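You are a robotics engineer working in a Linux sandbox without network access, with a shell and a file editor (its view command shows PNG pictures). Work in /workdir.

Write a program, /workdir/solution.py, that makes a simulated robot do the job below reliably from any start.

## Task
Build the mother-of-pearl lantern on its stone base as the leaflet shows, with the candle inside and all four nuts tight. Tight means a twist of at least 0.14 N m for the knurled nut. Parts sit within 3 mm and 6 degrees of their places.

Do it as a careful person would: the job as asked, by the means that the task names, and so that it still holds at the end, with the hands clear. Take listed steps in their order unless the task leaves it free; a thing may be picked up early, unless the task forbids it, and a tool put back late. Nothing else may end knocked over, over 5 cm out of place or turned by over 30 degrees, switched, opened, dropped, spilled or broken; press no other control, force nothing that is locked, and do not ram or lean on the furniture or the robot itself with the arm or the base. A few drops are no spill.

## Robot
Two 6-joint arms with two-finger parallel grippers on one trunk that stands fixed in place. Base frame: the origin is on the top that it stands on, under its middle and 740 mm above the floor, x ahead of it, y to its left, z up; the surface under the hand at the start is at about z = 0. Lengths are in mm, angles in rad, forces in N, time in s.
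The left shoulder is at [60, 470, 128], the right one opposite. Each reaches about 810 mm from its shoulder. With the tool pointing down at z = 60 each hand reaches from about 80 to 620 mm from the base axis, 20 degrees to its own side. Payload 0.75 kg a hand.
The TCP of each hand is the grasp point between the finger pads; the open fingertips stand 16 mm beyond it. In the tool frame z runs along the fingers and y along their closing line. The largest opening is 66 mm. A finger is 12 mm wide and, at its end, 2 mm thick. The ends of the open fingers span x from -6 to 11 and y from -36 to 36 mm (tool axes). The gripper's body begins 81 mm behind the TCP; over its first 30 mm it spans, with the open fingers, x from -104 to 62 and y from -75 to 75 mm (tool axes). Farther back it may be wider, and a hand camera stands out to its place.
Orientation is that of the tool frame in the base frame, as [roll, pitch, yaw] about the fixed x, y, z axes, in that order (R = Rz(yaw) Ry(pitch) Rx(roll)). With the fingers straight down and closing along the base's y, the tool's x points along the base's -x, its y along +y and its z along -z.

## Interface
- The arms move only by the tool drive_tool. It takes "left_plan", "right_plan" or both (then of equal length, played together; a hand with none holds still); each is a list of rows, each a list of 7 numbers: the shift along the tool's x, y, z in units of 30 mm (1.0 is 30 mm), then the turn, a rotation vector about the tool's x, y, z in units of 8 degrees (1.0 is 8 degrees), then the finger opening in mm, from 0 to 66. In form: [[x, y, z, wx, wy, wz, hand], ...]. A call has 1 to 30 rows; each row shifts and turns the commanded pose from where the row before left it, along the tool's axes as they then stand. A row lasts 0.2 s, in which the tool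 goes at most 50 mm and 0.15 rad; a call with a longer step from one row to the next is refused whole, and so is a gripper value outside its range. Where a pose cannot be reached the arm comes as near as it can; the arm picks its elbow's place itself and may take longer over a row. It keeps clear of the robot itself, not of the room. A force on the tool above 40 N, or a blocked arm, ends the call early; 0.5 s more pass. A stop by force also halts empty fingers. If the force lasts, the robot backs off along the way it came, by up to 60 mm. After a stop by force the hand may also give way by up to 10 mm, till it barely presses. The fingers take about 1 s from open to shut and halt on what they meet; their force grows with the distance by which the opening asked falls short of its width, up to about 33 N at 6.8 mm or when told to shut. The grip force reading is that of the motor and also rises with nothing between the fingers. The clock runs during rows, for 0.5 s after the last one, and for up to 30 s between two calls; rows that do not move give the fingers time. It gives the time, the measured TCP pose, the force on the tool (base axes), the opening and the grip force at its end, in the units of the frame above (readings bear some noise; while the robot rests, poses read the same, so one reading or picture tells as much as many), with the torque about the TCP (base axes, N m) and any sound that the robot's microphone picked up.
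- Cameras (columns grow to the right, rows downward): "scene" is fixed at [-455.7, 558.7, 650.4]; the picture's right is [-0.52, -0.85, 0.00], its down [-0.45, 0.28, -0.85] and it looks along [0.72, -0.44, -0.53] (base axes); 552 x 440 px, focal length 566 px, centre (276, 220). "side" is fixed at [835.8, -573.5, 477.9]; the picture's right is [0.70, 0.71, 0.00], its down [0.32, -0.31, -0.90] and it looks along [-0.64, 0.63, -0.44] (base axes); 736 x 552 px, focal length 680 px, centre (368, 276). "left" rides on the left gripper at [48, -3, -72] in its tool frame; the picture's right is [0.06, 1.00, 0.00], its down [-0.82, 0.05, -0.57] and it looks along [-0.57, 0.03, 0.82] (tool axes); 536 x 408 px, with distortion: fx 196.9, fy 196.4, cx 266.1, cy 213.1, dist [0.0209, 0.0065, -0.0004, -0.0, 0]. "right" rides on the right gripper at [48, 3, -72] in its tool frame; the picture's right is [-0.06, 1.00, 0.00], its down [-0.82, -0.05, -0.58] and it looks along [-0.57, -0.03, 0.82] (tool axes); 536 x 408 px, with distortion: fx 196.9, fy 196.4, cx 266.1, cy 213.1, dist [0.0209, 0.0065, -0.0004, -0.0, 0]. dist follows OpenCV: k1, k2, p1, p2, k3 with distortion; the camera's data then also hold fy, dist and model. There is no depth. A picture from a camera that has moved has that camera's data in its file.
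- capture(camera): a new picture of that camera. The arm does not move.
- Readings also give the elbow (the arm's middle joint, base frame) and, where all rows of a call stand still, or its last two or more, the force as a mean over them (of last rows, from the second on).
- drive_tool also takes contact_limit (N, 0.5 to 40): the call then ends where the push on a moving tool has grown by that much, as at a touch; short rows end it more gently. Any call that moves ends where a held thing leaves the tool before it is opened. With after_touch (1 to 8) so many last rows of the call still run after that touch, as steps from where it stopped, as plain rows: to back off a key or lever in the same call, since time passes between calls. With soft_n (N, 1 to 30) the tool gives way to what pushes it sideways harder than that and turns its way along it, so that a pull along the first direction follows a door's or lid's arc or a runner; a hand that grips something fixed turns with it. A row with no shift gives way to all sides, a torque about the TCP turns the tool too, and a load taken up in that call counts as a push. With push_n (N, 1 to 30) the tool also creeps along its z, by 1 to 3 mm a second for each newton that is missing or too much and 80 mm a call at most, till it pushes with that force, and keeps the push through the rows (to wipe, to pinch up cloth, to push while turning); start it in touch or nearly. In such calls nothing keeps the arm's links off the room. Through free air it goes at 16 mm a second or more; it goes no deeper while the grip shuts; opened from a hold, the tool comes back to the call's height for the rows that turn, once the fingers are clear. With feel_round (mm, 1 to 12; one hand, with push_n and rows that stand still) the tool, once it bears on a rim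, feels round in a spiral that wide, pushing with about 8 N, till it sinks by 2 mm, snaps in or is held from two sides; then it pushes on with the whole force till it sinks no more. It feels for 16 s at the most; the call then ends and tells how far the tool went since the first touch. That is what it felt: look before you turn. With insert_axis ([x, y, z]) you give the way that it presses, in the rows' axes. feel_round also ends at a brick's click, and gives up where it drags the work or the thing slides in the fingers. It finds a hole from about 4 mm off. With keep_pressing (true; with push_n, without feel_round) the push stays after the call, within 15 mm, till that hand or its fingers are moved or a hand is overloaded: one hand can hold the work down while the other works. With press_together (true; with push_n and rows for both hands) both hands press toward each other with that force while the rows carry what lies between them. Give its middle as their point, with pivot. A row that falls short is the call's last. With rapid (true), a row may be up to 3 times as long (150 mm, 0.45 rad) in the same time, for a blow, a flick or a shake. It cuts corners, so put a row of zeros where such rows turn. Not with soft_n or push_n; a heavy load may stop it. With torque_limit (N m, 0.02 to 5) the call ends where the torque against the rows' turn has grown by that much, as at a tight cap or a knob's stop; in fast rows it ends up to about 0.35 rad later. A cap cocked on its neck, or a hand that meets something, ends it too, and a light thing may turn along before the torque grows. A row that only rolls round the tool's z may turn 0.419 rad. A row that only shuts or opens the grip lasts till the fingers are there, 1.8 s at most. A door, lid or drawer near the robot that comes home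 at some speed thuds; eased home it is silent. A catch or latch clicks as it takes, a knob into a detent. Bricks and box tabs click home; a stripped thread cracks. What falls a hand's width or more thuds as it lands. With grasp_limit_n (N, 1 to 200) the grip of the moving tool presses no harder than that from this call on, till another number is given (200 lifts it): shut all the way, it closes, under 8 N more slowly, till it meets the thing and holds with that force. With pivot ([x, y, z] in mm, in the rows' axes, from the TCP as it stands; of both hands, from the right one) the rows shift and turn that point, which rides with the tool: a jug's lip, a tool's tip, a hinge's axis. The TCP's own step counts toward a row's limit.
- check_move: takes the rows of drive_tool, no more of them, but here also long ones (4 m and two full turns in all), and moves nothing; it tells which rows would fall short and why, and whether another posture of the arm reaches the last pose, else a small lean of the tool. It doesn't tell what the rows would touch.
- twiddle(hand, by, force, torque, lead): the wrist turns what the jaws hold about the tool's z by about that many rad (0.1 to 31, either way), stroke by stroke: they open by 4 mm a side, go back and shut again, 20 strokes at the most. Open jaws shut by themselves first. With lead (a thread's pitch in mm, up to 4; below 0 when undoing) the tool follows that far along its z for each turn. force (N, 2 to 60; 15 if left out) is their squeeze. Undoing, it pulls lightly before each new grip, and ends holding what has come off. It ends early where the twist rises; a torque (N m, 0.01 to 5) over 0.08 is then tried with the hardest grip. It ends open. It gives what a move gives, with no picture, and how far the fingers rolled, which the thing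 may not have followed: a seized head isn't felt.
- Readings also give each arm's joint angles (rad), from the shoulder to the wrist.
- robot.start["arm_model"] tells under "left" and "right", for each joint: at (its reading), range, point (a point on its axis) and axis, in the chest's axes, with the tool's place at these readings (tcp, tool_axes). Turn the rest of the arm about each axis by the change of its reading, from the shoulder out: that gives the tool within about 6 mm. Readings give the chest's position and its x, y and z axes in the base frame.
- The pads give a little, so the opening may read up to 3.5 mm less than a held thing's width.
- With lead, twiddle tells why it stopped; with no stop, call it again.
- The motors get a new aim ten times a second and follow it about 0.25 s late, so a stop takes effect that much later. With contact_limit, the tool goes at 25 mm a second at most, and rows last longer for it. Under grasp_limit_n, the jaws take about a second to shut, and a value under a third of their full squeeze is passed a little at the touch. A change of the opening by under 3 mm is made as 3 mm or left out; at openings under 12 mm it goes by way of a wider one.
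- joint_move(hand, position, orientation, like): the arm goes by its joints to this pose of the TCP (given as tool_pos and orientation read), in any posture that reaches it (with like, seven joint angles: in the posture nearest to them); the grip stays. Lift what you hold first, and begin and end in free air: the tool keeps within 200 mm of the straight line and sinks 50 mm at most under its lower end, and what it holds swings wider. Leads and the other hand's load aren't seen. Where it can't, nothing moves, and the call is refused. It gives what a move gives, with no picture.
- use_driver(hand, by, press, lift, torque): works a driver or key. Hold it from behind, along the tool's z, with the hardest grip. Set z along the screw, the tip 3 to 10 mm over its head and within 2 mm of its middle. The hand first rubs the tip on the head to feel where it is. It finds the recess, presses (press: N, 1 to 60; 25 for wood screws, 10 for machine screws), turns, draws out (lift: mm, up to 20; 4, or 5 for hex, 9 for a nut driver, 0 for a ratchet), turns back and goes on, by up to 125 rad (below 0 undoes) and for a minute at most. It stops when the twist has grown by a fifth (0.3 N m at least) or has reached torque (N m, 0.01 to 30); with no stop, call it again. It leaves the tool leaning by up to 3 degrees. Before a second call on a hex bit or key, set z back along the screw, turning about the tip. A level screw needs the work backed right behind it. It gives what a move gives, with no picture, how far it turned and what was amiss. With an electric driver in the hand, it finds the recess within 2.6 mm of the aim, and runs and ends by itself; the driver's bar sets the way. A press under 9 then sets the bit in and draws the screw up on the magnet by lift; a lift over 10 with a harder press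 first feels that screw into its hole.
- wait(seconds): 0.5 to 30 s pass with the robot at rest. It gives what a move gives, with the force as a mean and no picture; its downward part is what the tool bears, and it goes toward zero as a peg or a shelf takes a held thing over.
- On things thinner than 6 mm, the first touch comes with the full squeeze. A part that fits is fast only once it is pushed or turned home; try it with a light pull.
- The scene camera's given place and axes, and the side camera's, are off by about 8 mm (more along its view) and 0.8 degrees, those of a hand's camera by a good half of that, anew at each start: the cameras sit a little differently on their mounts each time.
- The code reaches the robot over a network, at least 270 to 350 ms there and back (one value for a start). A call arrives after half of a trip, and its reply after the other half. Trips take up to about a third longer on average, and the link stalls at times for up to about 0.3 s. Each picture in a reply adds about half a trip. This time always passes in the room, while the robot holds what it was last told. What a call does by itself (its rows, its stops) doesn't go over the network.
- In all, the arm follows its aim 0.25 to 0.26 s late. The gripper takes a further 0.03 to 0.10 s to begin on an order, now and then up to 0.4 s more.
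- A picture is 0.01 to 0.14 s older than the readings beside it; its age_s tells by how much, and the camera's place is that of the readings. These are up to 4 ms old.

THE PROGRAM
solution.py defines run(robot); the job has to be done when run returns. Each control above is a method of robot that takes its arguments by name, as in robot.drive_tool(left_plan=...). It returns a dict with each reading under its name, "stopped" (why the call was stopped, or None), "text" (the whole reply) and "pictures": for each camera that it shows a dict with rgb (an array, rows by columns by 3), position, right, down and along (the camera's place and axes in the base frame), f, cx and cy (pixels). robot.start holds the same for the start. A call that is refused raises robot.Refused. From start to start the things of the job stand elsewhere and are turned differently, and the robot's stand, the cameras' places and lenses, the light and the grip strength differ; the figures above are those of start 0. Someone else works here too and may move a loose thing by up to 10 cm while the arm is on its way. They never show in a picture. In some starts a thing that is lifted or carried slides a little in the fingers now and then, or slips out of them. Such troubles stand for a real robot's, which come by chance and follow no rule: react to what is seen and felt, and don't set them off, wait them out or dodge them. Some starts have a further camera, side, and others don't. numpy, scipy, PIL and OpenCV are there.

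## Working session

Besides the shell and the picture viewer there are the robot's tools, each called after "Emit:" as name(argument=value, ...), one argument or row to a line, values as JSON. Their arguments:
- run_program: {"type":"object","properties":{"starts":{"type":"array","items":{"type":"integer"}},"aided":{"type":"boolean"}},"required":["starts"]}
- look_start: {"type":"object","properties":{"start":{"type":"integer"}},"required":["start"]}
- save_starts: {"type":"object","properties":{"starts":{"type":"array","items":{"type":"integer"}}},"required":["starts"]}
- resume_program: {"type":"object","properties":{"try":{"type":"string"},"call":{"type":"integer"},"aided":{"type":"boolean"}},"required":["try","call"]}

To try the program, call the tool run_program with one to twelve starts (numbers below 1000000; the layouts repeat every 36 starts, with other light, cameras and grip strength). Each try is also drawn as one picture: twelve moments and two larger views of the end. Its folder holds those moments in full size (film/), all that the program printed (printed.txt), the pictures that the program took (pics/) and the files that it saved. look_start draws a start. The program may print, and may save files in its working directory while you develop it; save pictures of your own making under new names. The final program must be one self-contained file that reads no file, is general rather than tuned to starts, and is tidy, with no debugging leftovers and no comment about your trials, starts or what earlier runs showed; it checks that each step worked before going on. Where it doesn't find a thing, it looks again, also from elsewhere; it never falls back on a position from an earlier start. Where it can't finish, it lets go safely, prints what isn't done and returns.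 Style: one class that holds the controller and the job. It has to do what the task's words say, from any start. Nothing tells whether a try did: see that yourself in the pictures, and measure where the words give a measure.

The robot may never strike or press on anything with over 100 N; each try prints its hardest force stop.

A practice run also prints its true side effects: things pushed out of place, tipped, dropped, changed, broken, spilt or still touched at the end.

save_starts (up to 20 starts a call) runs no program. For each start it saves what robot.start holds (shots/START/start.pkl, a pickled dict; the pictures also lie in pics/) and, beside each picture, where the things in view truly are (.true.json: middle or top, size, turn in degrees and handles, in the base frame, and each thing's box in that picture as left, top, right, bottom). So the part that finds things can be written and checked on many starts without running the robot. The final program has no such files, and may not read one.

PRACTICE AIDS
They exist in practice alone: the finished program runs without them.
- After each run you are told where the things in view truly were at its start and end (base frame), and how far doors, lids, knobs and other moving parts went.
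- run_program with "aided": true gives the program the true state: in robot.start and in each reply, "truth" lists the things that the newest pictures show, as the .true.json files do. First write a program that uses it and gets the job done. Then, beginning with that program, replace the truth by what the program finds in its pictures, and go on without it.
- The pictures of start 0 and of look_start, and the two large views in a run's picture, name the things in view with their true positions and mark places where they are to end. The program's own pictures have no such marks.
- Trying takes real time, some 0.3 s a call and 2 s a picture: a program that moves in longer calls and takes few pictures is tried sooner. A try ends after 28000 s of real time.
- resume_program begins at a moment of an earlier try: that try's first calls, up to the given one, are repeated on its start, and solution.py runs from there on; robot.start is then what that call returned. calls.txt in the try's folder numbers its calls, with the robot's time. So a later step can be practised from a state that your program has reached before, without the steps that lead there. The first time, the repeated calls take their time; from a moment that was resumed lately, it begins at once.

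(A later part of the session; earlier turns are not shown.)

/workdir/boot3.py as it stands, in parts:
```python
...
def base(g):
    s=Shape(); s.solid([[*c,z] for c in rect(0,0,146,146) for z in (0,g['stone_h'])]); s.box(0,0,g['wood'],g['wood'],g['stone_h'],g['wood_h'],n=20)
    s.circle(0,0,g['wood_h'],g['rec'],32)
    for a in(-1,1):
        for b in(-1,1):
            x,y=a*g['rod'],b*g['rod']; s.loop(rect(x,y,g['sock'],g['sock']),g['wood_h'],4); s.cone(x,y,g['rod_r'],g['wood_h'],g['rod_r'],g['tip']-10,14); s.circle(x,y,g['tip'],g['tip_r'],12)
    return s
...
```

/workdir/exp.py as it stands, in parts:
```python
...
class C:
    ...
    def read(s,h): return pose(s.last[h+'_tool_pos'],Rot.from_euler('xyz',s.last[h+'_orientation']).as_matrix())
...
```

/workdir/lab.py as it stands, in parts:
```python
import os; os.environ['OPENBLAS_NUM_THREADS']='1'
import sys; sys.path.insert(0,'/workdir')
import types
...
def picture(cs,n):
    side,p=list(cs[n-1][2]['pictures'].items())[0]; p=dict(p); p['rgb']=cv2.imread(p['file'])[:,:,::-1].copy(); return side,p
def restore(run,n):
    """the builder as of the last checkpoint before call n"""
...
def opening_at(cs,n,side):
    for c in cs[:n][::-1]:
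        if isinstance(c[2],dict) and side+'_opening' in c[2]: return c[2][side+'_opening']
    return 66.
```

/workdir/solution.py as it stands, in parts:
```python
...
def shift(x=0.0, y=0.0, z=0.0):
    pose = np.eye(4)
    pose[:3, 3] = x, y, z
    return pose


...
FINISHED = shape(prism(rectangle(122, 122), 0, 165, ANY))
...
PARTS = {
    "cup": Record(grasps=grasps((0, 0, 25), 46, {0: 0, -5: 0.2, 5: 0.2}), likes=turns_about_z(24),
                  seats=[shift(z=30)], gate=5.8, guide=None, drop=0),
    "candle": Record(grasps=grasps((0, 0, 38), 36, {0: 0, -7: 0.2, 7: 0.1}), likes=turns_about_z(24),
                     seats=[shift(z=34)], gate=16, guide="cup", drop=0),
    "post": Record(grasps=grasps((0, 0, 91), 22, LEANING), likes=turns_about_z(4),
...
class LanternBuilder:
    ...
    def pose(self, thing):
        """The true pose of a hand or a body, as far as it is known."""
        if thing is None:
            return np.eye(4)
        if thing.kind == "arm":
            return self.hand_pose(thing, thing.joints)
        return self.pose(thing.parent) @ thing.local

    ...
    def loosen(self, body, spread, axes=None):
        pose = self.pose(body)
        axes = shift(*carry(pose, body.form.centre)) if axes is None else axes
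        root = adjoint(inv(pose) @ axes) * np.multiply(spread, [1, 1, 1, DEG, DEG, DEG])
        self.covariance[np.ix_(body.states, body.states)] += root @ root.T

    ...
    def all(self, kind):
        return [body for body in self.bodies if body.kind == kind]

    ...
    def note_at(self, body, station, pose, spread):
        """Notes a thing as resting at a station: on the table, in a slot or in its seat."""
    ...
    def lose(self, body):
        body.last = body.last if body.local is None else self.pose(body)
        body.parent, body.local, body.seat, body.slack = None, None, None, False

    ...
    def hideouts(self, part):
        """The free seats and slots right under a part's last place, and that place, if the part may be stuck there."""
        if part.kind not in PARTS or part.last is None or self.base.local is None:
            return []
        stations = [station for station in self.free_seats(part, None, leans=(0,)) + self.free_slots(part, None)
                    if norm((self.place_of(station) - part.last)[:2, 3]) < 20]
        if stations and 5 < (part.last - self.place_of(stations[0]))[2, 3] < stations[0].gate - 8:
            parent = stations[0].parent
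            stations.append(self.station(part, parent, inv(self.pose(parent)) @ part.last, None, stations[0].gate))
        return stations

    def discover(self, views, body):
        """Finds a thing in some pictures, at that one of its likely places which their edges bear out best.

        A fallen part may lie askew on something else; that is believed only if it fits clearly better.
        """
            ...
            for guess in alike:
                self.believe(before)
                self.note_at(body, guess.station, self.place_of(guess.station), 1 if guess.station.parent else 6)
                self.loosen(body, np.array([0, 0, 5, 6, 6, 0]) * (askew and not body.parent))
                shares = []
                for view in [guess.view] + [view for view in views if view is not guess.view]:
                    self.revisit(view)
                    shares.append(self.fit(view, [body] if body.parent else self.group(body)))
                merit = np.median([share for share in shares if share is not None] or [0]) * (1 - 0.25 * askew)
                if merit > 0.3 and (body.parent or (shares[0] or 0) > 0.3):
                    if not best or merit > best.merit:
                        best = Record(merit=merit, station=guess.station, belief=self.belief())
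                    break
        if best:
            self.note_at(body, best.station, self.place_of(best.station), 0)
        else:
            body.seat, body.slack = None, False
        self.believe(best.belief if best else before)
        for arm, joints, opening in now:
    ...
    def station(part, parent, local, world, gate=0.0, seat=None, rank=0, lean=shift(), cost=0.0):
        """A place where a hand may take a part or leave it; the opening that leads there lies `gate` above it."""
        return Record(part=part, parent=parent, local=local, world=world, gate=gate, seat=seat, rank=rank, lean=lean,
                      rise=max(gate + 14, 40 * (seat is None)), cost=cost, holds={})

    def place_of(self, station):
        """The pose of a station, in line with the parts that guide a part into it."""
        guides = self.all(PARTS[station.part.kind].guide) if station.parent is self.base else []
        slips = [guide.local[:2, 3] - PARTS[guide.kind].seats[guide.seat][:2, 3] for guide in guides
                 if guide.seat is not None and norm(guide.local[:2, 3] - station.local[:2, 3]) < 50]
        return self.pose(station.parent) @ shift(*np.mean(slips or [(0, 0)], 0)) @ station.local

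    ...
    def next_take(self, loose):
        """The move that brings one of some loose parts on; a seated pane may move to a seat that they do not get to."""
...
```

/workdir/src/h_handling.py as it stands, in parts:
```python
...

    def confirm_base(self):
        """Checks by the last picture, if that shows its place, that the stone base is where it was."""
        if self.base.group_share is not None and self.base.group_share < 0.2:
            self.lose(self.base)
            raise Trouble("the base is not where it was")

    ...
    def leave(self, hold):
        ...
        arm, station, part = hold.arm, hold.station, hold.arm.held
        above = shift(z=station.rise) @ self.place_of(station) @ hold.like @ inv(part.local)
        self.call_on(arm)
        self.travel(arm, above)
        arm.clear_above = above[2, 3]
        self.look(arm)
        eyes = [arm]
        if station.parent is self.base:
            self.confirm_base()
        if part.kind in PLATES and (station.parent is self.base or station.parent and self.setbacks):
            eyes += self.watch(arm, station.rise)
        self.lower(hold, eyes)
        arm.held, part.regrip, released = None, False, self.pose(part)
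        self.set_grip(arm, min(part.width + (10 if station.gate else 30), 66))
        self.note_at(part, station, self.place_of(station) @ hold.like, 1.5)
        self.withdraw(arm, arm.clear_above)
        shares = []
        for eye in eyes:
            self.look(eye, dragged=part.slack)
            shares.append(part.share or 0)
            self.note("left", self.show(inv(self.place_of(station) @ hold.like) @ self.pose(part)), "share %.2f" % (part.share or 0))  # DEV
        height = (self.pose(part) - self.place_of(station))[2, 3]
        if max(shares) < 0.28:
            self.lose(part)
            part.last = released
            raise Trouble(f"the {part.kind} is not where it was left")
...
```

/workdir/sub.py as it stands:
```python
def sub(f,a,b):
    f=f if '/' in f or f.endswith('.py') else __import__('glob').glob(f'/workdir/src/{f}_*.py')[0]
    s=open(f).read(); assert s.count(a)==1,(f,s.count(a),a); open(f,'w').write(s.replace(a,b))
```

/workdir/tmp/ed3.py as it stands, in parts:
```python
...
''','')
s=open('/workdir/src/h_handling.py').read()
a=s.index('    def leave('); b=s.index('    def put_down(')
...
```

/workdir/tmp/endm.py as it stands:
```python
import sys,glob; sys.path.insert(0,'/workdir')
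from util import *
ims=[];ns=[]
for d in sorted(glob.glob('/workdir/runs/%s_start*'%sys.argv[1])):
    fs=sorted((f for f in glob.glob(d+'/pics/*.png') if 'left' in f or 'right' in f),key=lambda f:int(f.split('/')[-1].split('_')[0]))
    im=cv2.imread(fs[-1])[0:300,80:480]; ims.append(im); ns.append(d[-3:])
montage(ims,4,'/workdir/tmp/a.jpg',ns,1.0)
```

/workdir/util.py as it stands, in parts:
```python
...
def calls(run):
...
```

```bash
cd /workdir && cp -r src tmp/src_042 && cat > tmp/ed43.py <<'EOF'
import sys; sys.path.insert(0,'/workdir')
from sub import sub
sub('h','''    def confirm_base(self):
        """Checks by the last picture, if that shows its place, that the stone base is where it was."""
        if self.base.group_share is not None and self.base.group_share < 0.2:
            self.lose(self.base)
''','''    def confirm_base(self, arm):
        """Checks by a hand's last picture that the stone base is where it was; if not, the hand is to rise clear."""
        if self.base.group_share is not None and self.base.group_share < 0.2:
            self.lose(self.base)
            arm.clear_above = max(arm.clear_above, FINISHED.corners[:, 2].max() + 80)
''')
p='/workdir/src/h_handling.py'; s=open(p).read().replace('self.confirm_base()','self.confirm_base(arm)'); open(p,'w').write(s)
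sub('e','''        """The free seats and slots right under a part's last place, and that place, if the part may be stuck there."""
''','''        """The free seats and slots right under a part's last place, and that place, if the part may be stuck there.

        A frame that fell over the lantern may also lie on the tips of the rods.
        """
''')
sub('e','''None, stations[0].gate))
        return stations
''','''None, stations[0].gate))
        if part.kind == "frame" and norm((part.last - self.pose(self.base))[:2, 3]) < 70:
            rules = PARTS["frame"]
            stations += [self.station(part, self.base, shift(x, y, rules.gate) @ rules.seats[0], None)
                         for x, y in itertools.product(range(-20, 21, 8), repeat=2)]
        return stations
''')
sub('e','''                shares = []
                for view in [guess.view]''','''                perched = body.kind == "frame" and body.parent is self.base and body.seat is None
                self.loosen(body, np.array([4, 4, 0, 0, 0, 3]) * perched)
                shares = []
                for view in [guess.view]''')
sub('e','''                merit = np.median([share for share in shares if share is not None] or [0]) * (1 - 0.25 * askew)
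''','''                merit = np.median([share for share in shares if share is not None] or [0])
                merit *= 0.75 if askew or perched else 1
''')
EOF
python tmp/ed43.py && python mk.py core && cat > tmp/t43.py <<'EOF'
import sys; sys.path.insert(0,'/workdir')
from lab import *
import re
print(PARTS['frame'].gate, len(PARTS['frame'].seats), FINISHED.corners[:,2].max())
run='041_start313'; cs=calls(run)
lines=open(f'/workdir/runs/{run}/printed.txt').read().split('\n')
i=[k for k,l in enumerate(lines) if 'LEAVE frame' in l][-1]
n=[int(l.split()[0]) for l in lines[i:] if ' left (' in l][0]
L=restore(run,n+1); L.note=lambda *a: print(*a)
side,p=picture(cs,n); v=L.view(side,p,opening_at(cs,n,side))
f=L.all('frame')[0]; print(f.seat, L.pose(f)[:3,3]); L.lose(f)
t=time.time(); print(L.discover([v],f), f.seat, L.pose(f)[:3,3], time.time()-t)
L.lose(f); st=[s for s in L.hideouts(f) if s.seat is None][-3]; L.note_at(f,st,L.place_of(st),1)
m=L.next_take([f]); print('take from perch', L.pose(f)[:3,3], bool(m), time.time()-t)
EOF
timeout 45 python tmp/t43.py 2>&1 | tail -15; python mk.py final; awk 'length>120' solution.py | wc -l; grep -c DEV solution.py; diff tmp/final_042.py solution.py | grep -c '^[<>]'; python -c "import solution"
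```

```text
18.5 1 165.0
Traceback (most recent call last):
  File "/workdir/tmp/t43.py", line 10, in <module>
    side,p=picture(cs,n); v=L.view(side,p,opening_at(cs,n,side))
           ~~~~~~~^^^^^^
  File "/workdir/lab.py", line 30, in picture
    side,p=list(cs[n-1][2]['pictures'].items())[0]; p=dict(p); p['rgb']=cv2.imread(p['file'])[:,:,::-1].copy(); return side,p
                ~~^^^^^
IndexError: tuple index out of range
0
0
25
```

```bash
cd /workdir && python - <<'EOF'
s=open('tmp/t43.py').read()
s=s.replace("side,p=picture(cs,n);","print(n,len(cs),[(type(c),len(c)) for c in cs[n-2:n+1]]); import lab\nif not (len(cs[n-1])>2): print(str(cs[n-1])[:300])\nside,p=picture(cs,n);")
open('tmp/t43.py','w').write(s)
EOF
grep -n -A22 "def calls" util.py | head -40; grep -E "LEAVE frame|^ ?[0-9]+ left" runs/041_start313/printed.txt | grep -A1 "LEAVE frame" | cut -c1-80; timeout 30 python tmp/t43.py 2>&1 | head -4 | cut -c1-400
```

```text
15:def calls(run):
16-    start,cs=pickle.load(open(f'/workdir/runs/{run}/calls.pkl','rb'))
17-    fs=sorted((int(os.path.basename(f).split('_')[0]),f) for f in glob.glob(f'/workdir/runs/{run}/pics/*.png'))
18-    fs=[f for n,f in fs if n>0]
19-    fs=fs[max(0,len(fs)-sum(len(c[2]['pictures']) for c in cs if isinstance(c[2],dict))):]
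20-    for i,(name,kw,out) in enumerate(cs):
21-        if isinstance(out,dict):
22-            for c,p in out['pictures'].items(): p['file']=fs.pop(0) if fs else None
23-    return start,cs
24-def shots(run):
25-    out=[]
26-    for name,kw,r in calls(run)[1]:
27-        if name=='capture':
28-            p=dict(r['pictures'][kw['camera']]); p['rgb']=np.ascontiguousarray(cv2.imread(p['file'])[:,:,::-1]); out.append((kw['camera'],p))
29-    return out
 596 LEAVE frame 1 right tilt -0 [334. -97. 135.] seat 0 q [ 1.02  0.3   1.43 -0
 612 left (0.8 -0.6 0.7 | 0.1 0.1 0.1) share 0.66
18.5 1 165.0
612 2 []
Traceback (most recent call last):
  File "/workdir/tmp/t43.py", line 11, in <module>
```

```bash
cd /workdir && sed -i 's/cs=calls(run)$/cs=calls(run)[1]/' tmp/t43.py && timeout 45 python tmp/t43.py 2>&1 | tail -12 | cut -c1-200
```

```text
18.5 1 165.0
612 1285 [(<class 'tuple'>, 3), (<class 'tuple'>, 3), (<class 'tuple'>, 3)]
0 [334.4  -96.14 135.66]
discover frame 1 [334. -96. 136.] [0. 0. 1.] rank 0 [0.66]
True 0 [334.27 -96.2  135.52] 1.9461464881896973
take from perch [353.83 -93.22 153.5 ] True 2.005816698074341
```

Emit:
run_program(
  starts=[328,329,330,331,332,333,334,335],
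)

```text
start 328: the program ran to its end; ended at 2804 s after 1483 calls; force stops 0; side effects: none; picture: runs/043_start328/film.png
truly, at the start (base frame, mm): candle cup middle [488.0, 282.0, 10.0], turned -90.0 degrees; pillar candle middle [71.0, 118.0, 20.0], turned 5.0 degrees; corner post middle [272.0, 234.0, 64.0], turned -94.0 degrees; corner post middle [269.0, 180.0, 64.0], turned -94.0 degrees; corner post middle [265.0, 126.0, 64.0], turned -94.0 degrees; corner post middle [262.0, 73.0, 64.0], turned -94.0 degrees; carved panel middle [374.0, 219.0, 25.0], turned -4.0 degrees; carved panel middle [371.0, 173.0, 25.0], turned -4.0 degrees; carved panel middle [368.0, 128.0, 25.0], turned -4.0 degrees; carved panel middle [366.0, 82.0, 25.0], turned -4.0 degrees; shell pane middle [330.0, -275.0, 34.0], turned -12.0 degrees; shell pane middle [321.0, -320.0, 34.0], turned -12.0 degrees; shell pane middle [311.0, -365.0, 34.0], turned -12.0 degrees; shell pane middle [301.0, -410.0, 34.0], turned -12.0 degrees; top frame middle [362.0, -524.0, 19.0], turned -90.0 degrees; copper cowl middle [170.0, 329.0, 26.0], turned 72.0 degrees
truly, at the end (base frame, mm): candle cup middle [325.0, -98.0, 40.0], turned 143.0 degrees; pillar candle middle [325.0, -99.0, 54.0], turned -3.0 degrees; corner post middle [375.0, -60.0, 83.0], turned 171.0 degrees; corner post middle [363.0, -146.0, 83.0], turned -98.0 degrees; corner post middle [276.0, -135.0, 83.0], turned 172.0 degrees; corner post middle [288.0, -48.0, 83.0], turned -98.0 degrees; carved panel middle [332.0, -54.0, 56.0], turned 172.0 degrees; carved panel middle [369.0, -103.0, 56.0], turned -98.0 degrees; carved panel middle [320.0, -140.0, 56.0], turned 173.0 degrees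; carved panel middle [282.0, -92.0, 56.0], turned -98.0 degrees; shell pane middle [331.0, -53.0, 105.0], turned -8.0 degrees; shell pane middle [320.0, -140.0, 105.0], turned -8.0 degrees; shell pane middle [369.0, -103.0, 105.0], turned 82.0 degrees; shell pane middle [282.0, -91.0, 105.0], turned 82.0 degrees; top frame middle [326.0, -97.0, 140.0], turned -8.0 degrees; copper cowl middle [326.0, -97.0, 162.0], turned 26.0 degrees
Setback: the post slipped out of the fingers.
Setback: the panel has slid in the fingers.
Setback: the panel has slid in the fingers.
Setback: the cowl slipped out of the fingers.
The lantern is built and its nuts are tight.

start 329: the program ran to its end; ended at 2352 s after 1227 calls; force stops 1, the hardest at 40 N; side effects: none; picture: runs/043_start329/film.png
truly, at the start (base frame, mm): candle cup middle [294.0, 365.0, 10.0], turned 12.0 degrees; pillar candle middle [186.0, 365.0, 20.0], turned -4.0 degrees; corner post middle [192.0, 265.0, 64.0], turned -124.0 degrees; corner post middle [162.0, 221.0, 64.0], turned -124.0 degrees; corner post middle [132.0, 176.0, 64.0], turned -124.0 degrees; corner post middle [102.0, 131.0, 64.0], turned -124.0 degrees; carved panel middle [411.0, 268.0, 25.0], turned 1.0 degrees; carved panel middle [411.0, 222.0, 25.0], turned 1.0 degrees; carved panel middle [412.0, 176.0, 25.0], turned 1.0 degrees; carved panel middle [413.0, 130.0, 25.0], turned 1.0 degrees; shell pane middle [391.0, -132.0, 34.0], turned 16.0 degrees; shell pane middle [403.0, -176.0, 34.0], turned 16.0 degrees; shell pane middle [416.0, -220.0, 34.0], turned 16.0 degrees; shell pane middle [428.0, -265.0, 34.0], turned 16.0 degrees; top frame middle [355.0, -459.0, 19.0], turned -122.0 degrees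; copper cowl middle [484.0, 454.0, 26.0], turned 101.0 degrees
truly, at the end (base frame, mm): candle cup middle [330.0, -3.0, 40.0], turned -50.0 degrees; pillar candle middle [330.0, -3.0, 54.0], turned -22.0 degrees; corner post middle [287.0, 43.0, 83.0], turned 176.0 degrees; corner post middle [376.0, 38.0, 83.0], turned 177.0 degrees; corner post middle [370.0, -49.0, 83.0], turned -95.0 degrees; corner post middle [282.0, -44.0, 83.0], turned -93.0 degrees; carved panel middle [285.0, 0.0, 56.0], turned 87.0 degrees; carved panel middle [332.0, 41.0, 56.0], turned 176.0 degrees; carved panel middle [373.0, -5.0, 56.0], turned -93.0 degrees; carved panel middle [327.0, -46.0, 56.0], turned -3.0 degrees; shell pane middle [331.0, 41.0, 105.0], turned -3.0 degrees; shell pane middle [373.0, -6.0, 105.0], turned 87.0 degrees; shell pane middle [325.0, -47.0, 105.0], turned -3.0 degrees; shell pane middle [284.0, -1.0, 105.0], turned 86.0 degrees; top frame middle [329.0, -3.0, 140.0], turned -4.0 degrees; copper cowl middle [328.0, -3.0, 162.0], turned 38.0 degrees
Setback: the nut does not go in.
The lantern is built and its nuts are tight.

start 330: the program ran to its end; ended at 2692 s after 1491 calls; force stops 0; side effects: lantern nut0 on the floor; picture: runs/043_start330/film.png
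truly, at the start (base frame, mm): candle cup middle [376.0, 374.0, 10.0], turned 36.0 degrees; pillar candle middle [47.0, 103.0, 20.0], turned 22.0 degrees; corner post middle [218.0, 240.0, 64.0], turned -84.0 degrees; corner post middle [224.0, 186.0, 64.0], turned -84.0 degrees; corner post middle [230.0, 132.0, 64.0], turned -84.0 degrees; corner post middle [236.0, 79.0, 64.0], turned -84.0 degrees; carved panel middle [344.0, 244.0, 25.0], turned -4.0 degrees; carved panel middle [341.0, 198.0, 25.0], turned -4.0 degrees; carved panel middle [338.0, 152.0, 25.0], turned -4.0 degrees; carved panel middle [335.0, 106.0, 25.0], turned -4.0 degrees; shell pane middle [278.0, -215.0, 34.0], turned 18.0 degrees; shell pane middle [292.0, -259.0, 34.0], turned 18.0 degrees; shell pane middle [306.0, -303.0, 34.0], turned 18.0 degrees; shell pane middle [320.0, -347.0, 34.0], turned 18.0 degrees; top frame middle [334.0, -463.0, 19.0], turned -89.0 degrees; copper cowl middle [212.0, 381.0, 26.0], turned -89.0 degrees
truly, at the end (base frame, mm): candle cup middle [279.0, -55.0, 40.0], turned -44.0 degrees; pillar candle middle [278.0, -54.0, 54.0], turned 4.0 degrees; corner post middle [319.0, -101.0, 83.0], turned 174.0 degrees; corner post middle [325.0, -13.0, 83.0], turned -94.0 degrees; corner post middle [231.0, -95.0, 83.0], turned -94.0 degrees; corner post middle [237.0, -7.0, 83.0], turned -94.0 degrees; carved panel middle [282.0, -10.0, 56.0], turned 177.0 degrees; carved panel middle [234.0, -52.0, 56.0], turned 87.0 degrees; carved panel middle [275.0, -98.0, 56.0], turned -3.0 degrees; carved panel middle [322.0, -57.0, 56.0], turned -93.0 degrees; shell pane middle [281.0, -11.0, 105.0], turned -3.0 degrees; shell pane middle [275.0, -98.0, 105.0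], turned -3.0 degrees; shell pane middle [322.0, -56.0, 105.0], turned 87.0 degrees; shell pane middle [234.0, -51.0, 105.0], turned 86.0 degrees; top frame middle [278.0, -54.0, 140.0], turned -4.0 degrees; copper cowl middle [212.0, 381.0, 26.0], turned -89.0 degrees
Setback: the nut slipped out of the fingers.
Setback: the nut is not to be seen.
Setback: the nut is not to be seen.
Setback: the nut is not to be seen.
Setback: the nut is not to be seen.
Setback: the nut is not to be seen.
Setback: the nut is not to be seen.
Setback: the nut is not to be seen.
Setback: the nut is not to be seen.
Setback: the nut is not to be seen.
Setback: the nut is not to be seen.
Setback: the nut is not to be seen.
Setback: the nut is not to be seen.
Not in place: nut, nut, nut, cowl.

start 331: the program ran to its end; ended at 2266 s after 1136 calls; force stops 0; side effects: none; picture: runs/043_start331/film.png
truly, at the start (base frame, mm): candle cup middle [184.0, 255.0, 10.0], turned -113.0 degrees; pillar candle middle [139.0, 342.0, 20.0], turned 43.0 degrees; corner post middle [174.0, 164.0, 64.0], turned -111.0 degrees; corner post middle [155.0, 114.0, 64.0], turned -111.0 degrees; corner post middle [136.0, 63.0, 64.0], turned -111.0 degrees; corner post middle [117.0, 13.0, 64.0], turned -111.0 degrees; carved panel middle [306.0, 243.0, 25.0], turned 5.0 degrees; carved panel middle [310.0, 198.0, 25.0], turned 5.0 degrees; carved panel middle [314.0, 152.0, 25.0], turned 5.0 degrees; carved panel middle [318.0, 106.0, 25.0], turned 5.0 degrees; shell pane middle [354.0, -229.0, 34.0], turned 1.0 degrees; shell pane middle [355.0, -275.0, 34.0], turned 1.0 degrees; shell pane middle [356.0, -321.0, 34.0], turned 1.0 degrees; shell pane middle [357.0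, -367.0, 34.0], turned 1.0 degrees; top frame middle [355.0, -550.0, 19.0], turned -69.0 degrees; copper cowl middle [514.0, 214.0, 26.0], turned -155.0 degrees
truly, at the end (base frame, mm): candle cup middle [327.0, -101.0, 40.0], turned -79.0 degrees; pillar candle middle [327.0, -102.0, 54.0], turned -9.0 degrees; corner post middle [372.0, -58.0, 83.0], turned -179.0 degrees; corner post middle [283.0, -145.0, 83.0], turned -179.0 degrees; corner post middle [372.0, -146.0, 83.0], turned 179.0 degrees; corner post middle [283.0, -58.0, 83.0], turned -180.0 degrees; carved panel middle [371.0, -102.0, 56.0], turned -90.0 degrees; carved panel middle [327.0, -58.0, 56.0], turned 0.0 degrees; carved panel middle [328.0, -146.0, 56.0], turned 180.0 degrees; carved panel middle [283.0, -102.0, 56.0], turned -90.0 degrees; shell pane middle [327.0, -58.0, 105.0], turned 0.0 degrees; shell pane middle [327.0, -145.0, 105.0], turned -1.0 degrees; shell pane middle [372.0, -102.0, 105.0], turned 90.0 degrees; shell pane middle [284.0, -102.0, 105.0], turned 90.0 degrees; top frame middle [328.0, -102.0, 140.0], turned 0.0 degrees; copper cowl middle [328.0, -102.0, 162.0], turned 115.0 degrees
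Setback: the cup is not where it was.
Setback: the frame has slid in the fingers.
Setback: the nut has slid in the fingers.
The lantern is built and its nuts are tight.

start 332: the program ran to its end; ended at 2274 s after 1133 calls; force stops 1, the hardest at 40 N; side effects: none; picture: runs/043_start332/film.png
truly, at the start (base frame, mm): candle cup middle [337.0, 364.0, 10.0], turned 104.0 degrees; pillar candle middle [543.0, 279.0, 20.0], turned -25.0 degrees; corner post middle [144.0, 253.0, 64.0], turned -81.0 degrees; corner post middle [153.0, 200.0, 64.0], turned -81.0 degrees; corner post middle [162.0, 146.0, 64.0], turned -81.0 degrees; corner post middle [171.0, 93.0, 64.0], turned -81.0 degrees; carved panel middle [368.0, 262.0, 25.0], turned -6.0 degrees; carved panel middle [363.0, 216.0, 25.0], turned -6.0 degrees; carved panel middle [358.0, 171.0, 25.0], turned -6.0 degrees; carved panel middle [353.0, 125.0, 25.0], turned -6.0 degrees; shell pane middle [409.0, -139.0, 34.0], turned 0.0 degrees; shell pane middle [409.0, -185.0, 34.0], turned 0.0 degrees; shell pane middle [409.0, -231.0, 34.0], turned 0.0 degrees; shell pane middle [409.0, -277.0, 34.0], turned 0.0 degrees; top frame middle [407.0, -428.0, 19.0], turned -105.0 degrees; copper cowl middle [468.0, 401.0, 26.0], turned -155.0 degrees
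truly, at the end (base frame, mm): candle cup middle [327.0, 3.0, 40.0], turned 28.0 degrees; pillar candle middle [326.0, 2.0, 54.0], turned 80.0 degrees; corner post middle [371.0, -42.0, 83.0], turned -90.0 degrees; corner post middle [371.0, 47.0, 83.0], turned 0.0 degrees; corner post middle [283.0, 47.0, 83.0], turned 1.0 degrees; corner post middle [283.0, -41.0, 83.0], turned -89.0 degrees; carved panel middle [327.0, 47.0, 56.0], turned 0.0 degrees; carved panel middle [371.0, 2.0, 56.0], turned -90.0 degrees; carved panel middle [327.0, -41.0, 56.0], turned 180.0 degrees; carved panel middle [283.0, 2.0, 56.0], turned -90.0 degrees; shell pane middle [328.0, 47.0, 105.0], turned 0.0 degrees; shell pane middle [371.0, 3.0, 105.0], turned 90.0 degrees; shell pane middle [327.0, -41.0, 105.0], turned 0.0 degrees; shell pane middle [283.0, 3.0, 105.0], turned 89.0 degrees; top frame middle [326.0, 2.0, 140.0], turned -1.0 degrees; copper cowl middle [327.0, 2.0, 162.0], turned 160.0 degrees
The lantern is built and its nuts are tight.

start 333: the program ran to its end; ended at 2634 s after 1352 calls; force stops 1, the hardest at 40 N; side effects: none; picture: runs/043_start333/film.png
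truly, at the start (base frame, mm): candle cup middle [545.0, 190.0, 10.0], turned -47.0 degrees; pillar candle middle [209.0, 344.0, 20.0], turned -102.0 degrees; corner post middle [216.0, 256.0, 64.0], turned -104.0 degrees; corner post middle [203.0, 204.0, 64.0], turned -104.0 degrees; corner post middle [190.0, 151.0, 64.0], turned -104.0 degrees; corner post middle [177.0, 99.0, 64.0], turned -104.0 degrees; carved panel middle [325.0, 261.0, 25.0], turned 2.0 degrees; carved panel middle [327.0, 215.0, 25.0], turned 2.0 degrees; carved panel middle [328.0, 169.0, 25.0], turned 2.0 degrees; carved panel middle [330.0, 123.0, 25.0], turned 2.0 degrees; shell pane middle [367.0, -170.0, 34.0], turned 0.0 degrees; shell pane middle [367.0, -216.0, 34.0], turned 0.0 degrees; shell pane middle [367.0, -262.0, 34.0], turned 0.0 degrees; shell pane middle [366.0, -308.0, 34.0], turned 0.0 degrees; top frame middle [430.0, -461.0, 19.0], turned -90.0 degrees; copper cowl middle [298.0, 457.0, 26.0], turned -5.0 degrees
truly, at the end (base frame, mm): candle cup middle [326.0, -58.0, 40.0], turned 103.0 degrees; pillar candle middle [327.0, -58.0, 54.0], turned -149.0 degrees; corner post middle [282.0, -101.0, 83.0], turned 89.0 degrees; corner post middle [372.0, -15.0, 83.0], turned -91.0 degrees; corner post middle [284.0, -14.0, 83.0], turned -91.0 degrees; corner post middle [370.0, -103.0, 83.0], turned 178.0 degrees; carved panel middle [328.0, -15.0, 56.0], turned 179.0 degrees; carved panel middle [283.0, -57.0, 56.0], turned -92.0 degrees; carved panel middle [326.0, -103.0, 56.0], turned 179.0 degrees; carved panel middle [371.0, -59.0, 56.0], turned -91.0 degrees; shell pane middle [328.0, -15.0, 105.0], turned 179.0 degrees; shell pane middle [326.0, -103.0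, 105.0], turned -1.0 degrees; shell pane middle [371.0, -60.0, 105.0], turned 88.0 degrees; shell pane middle [283.0, -58.0, 105.0], turned 88.0 degrees; top frame middle [327.0, -59.0, 140.0], turned -2.0 degrees; copper cowl middle [326.0, -59.0, 162.0], turned -6.0 degrees
Setback: the nut is not where it was.
Setback: the panel has slid in the fingers.
Setback: the panel has slid in the fingers.
Setback: the nut does not go in.
The lantern is built and its nuts are tight.

start 334: the program ran to its end; ended at 2215 s after 1092 calls; force stops 1, the hardest at 40 N; side effects: none; picture: runs/043_start334/film.png
truly, at the start (base frame, mm): candle cup middle [158.0, 152.0, 10.0], turned -96.0 degrees; pillar candle middle [246.0, 483.0, 20.0], turned 159.0 degrees; corner post middle [250.0, 289.0, 64.0], turned -79.0 degrees; corner post middle [260.0, 236.0, 64.0], turned -79.0 degrees; corner post middle [271.0, 183.0, 64.0], turned -79.0 degrees; corner post middle [281.0, 130.0, 64.0], turned -79.0 degrees; carved panel middle [386.0, 337.0, 25.0], turned -5.0 degrees; carved panel middle [383.0, 291.0, 25.0], turned -5.0 degrees; carved panel middle [379.0, 245.0, 25.0], turned -5.0 degrees; carved panel middle [375.0, 199.0, 25.0], turned -5.0 degrees; shell pane middle [380.0, -156.0, 34.0], turned 0.0 degrees; shell pane middle [380.0, -202.0, 34.0], turned 0.0 degrees; shell pane middle [380.0, -248.0, 34.0], turned 0.0 degrees; shell pane middle [380.0, -294.0, 34.0], turned 0.0 degrees; top frame middle [206.0, -330.0, 19.0], turned -112.0 degrees; copper cowl middle [532.0, 370.0, 26.0], turned 73.0 degrees
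truly, at the end (base frame, mm): candle cup middle [331.0, 6.0, 40.0], turned -102.0 degrees; pillar candle middle [331.0, 6.0, 54.0], turned 77.0 degrees; corner post middle [381.0, -33.0, 83.0], turned -83.0 degrees; corner post middle [293.0, -44.0, 83.0], turned -82.0 degrees; corner post middle [370.0, 54.0, 83.0], turned -83.0 degrees; corner post middle [282.0, 43.0, 83.0], turned -82.0 degrees; carved panel middle [327.0, 49.0, 56.0], turned 7.0 degrees; carved panel middle [288.0, -1.0, 56.0], turned -83.0 degrees; carved panel middle [375.0, 11.0, 56.0], turned -83.0 degrees; carved panel middle [337.0, -38.0, 56.0], turned -173.0 degrees; shell pane middle [326.0, 49.0, 105.0], turned 7.0 degrees; shell pane middle [376.0, 11.0, 105.0], turned 97.0 degrees; shell pane middle [337.0, -38.0, 105.0], turned 7.0 degrees; shell pane middle [287.0, 0.0, 105.0], turned 97.0 degrees; top frame middle [331.0, 5.0, 140.0], turned -83.0 degrees; copper cowl middle [332.0, 4.0, 162.0], turned 21.0 degrees
The lantern is built and its nuts are tight.

start 335: the program ran to its end; ended at 2348 s after 1186 calls; force stops 1, the hardest at 40 N; side effects: none; picture: runs/043_start335/film.png
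truly, at the start (base frame, mm): candle cup middle [102.0, 339.0, 10.0], turned 84.0 degrees; pillar candle middle [530.0, 155.0, 20.0], turned -123.0 degrees; corner post middle [41.0, 240.0, 64.0], turned -53.0 degrees; corner post middle [74.0, 197.0, 64.0], turned -53.0 degrees; corner post middle [106.0, 154.0, 64.0], turned -53.0 degrees; corner post middle [138.0, 110.0, 64.0], turned -53.0 degrees; carved panel middle [334.0, 260.0, 25.0], turned 7.0 degrees; carved panel middle [340.0, 215.0, 25.0], turned 7.0 degrees; carved panel middle [346.0, 169.0, 25.0], turned 7.0 degrees; carved panel middle [352.0, 123.0, 25.0], turned 7.0 degrees; shell pane middle [300.0, -217.0, 34.0], turned 2.0 degrees; shell pane middle [301.0, -263.0, 34.0], turned 2.0 degrees; shell pane middle [303.0, -309.0, 34.0], turned 2.0 degrees; shell pane middle [305.0, -355.0, 34.0], turned 2.0 degrees; top frame middle [306.0, -508.0, 19.0], turned -67.0 degrees; copper cowl middle [333.0, 390.0, 26.0], turned -94.0 degrees
truly, at the end (base frame, mm): candle cup middle [282.0, -57.0, 40.0], turned -44.0 degrees; pillar candle middle [281.0, -56.0, 54.0], turned -175.0 degrees; corner post middle [233.0, -96.0, 83.0], turned -98.0 degrees; corner post middle [321.0, -106.0, 83.0], turned -97.0 degrees; corner post middle [331.0, -19.0, 83.0], turned -97.0 degrees; corner post middle [244.0, -9.0, 83.0], turned -98.0 degrees; carved panel middle [288.0, -14.0, 56.0], turned 173.0 degrees; carved panel middle [239.0, -53.0, 56.0], turned 84.0 degrees; carved panel middle [277.0, -102.0, 56.0], turned -6.0 degrees; shell pane middle [288.0, -13.0, 105.0], turned -6.0 degrees; shell pane middle [277.0, -101.0, 105.0], turned -6.0 degrees; shell pane middle [327.0, -62.0, 105.0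], turned 83.0 degrees; shell pane middle [238.0, -52.0, 105.0], turned 84.0 degrees; top frame middle [282.0, -57.0, 140.0], turned -6.0 degrees; copper cowl middle [282.0, -57.0, 162.0], turned -146.0 degrees; knurled nut middle [321.0, -106.0, 155.0], turned 174.0 degrees
The lantern is built and its nuts are tight.
```

```bash
cd /workdir; cmp solution.py runs/043_start335/solution.py && echo same; timeout 20 python tmp/endm.py 043
```

```text
same
```

View /workdir/tmp/a.jpg

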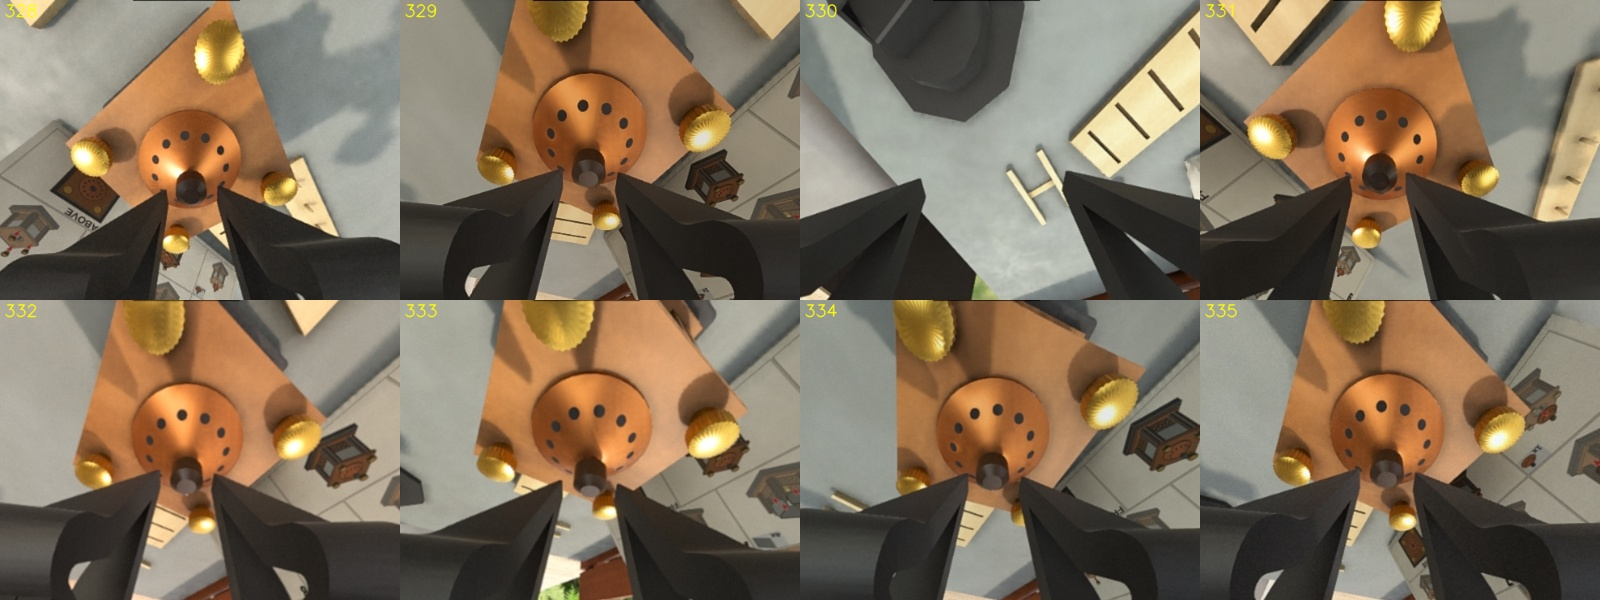

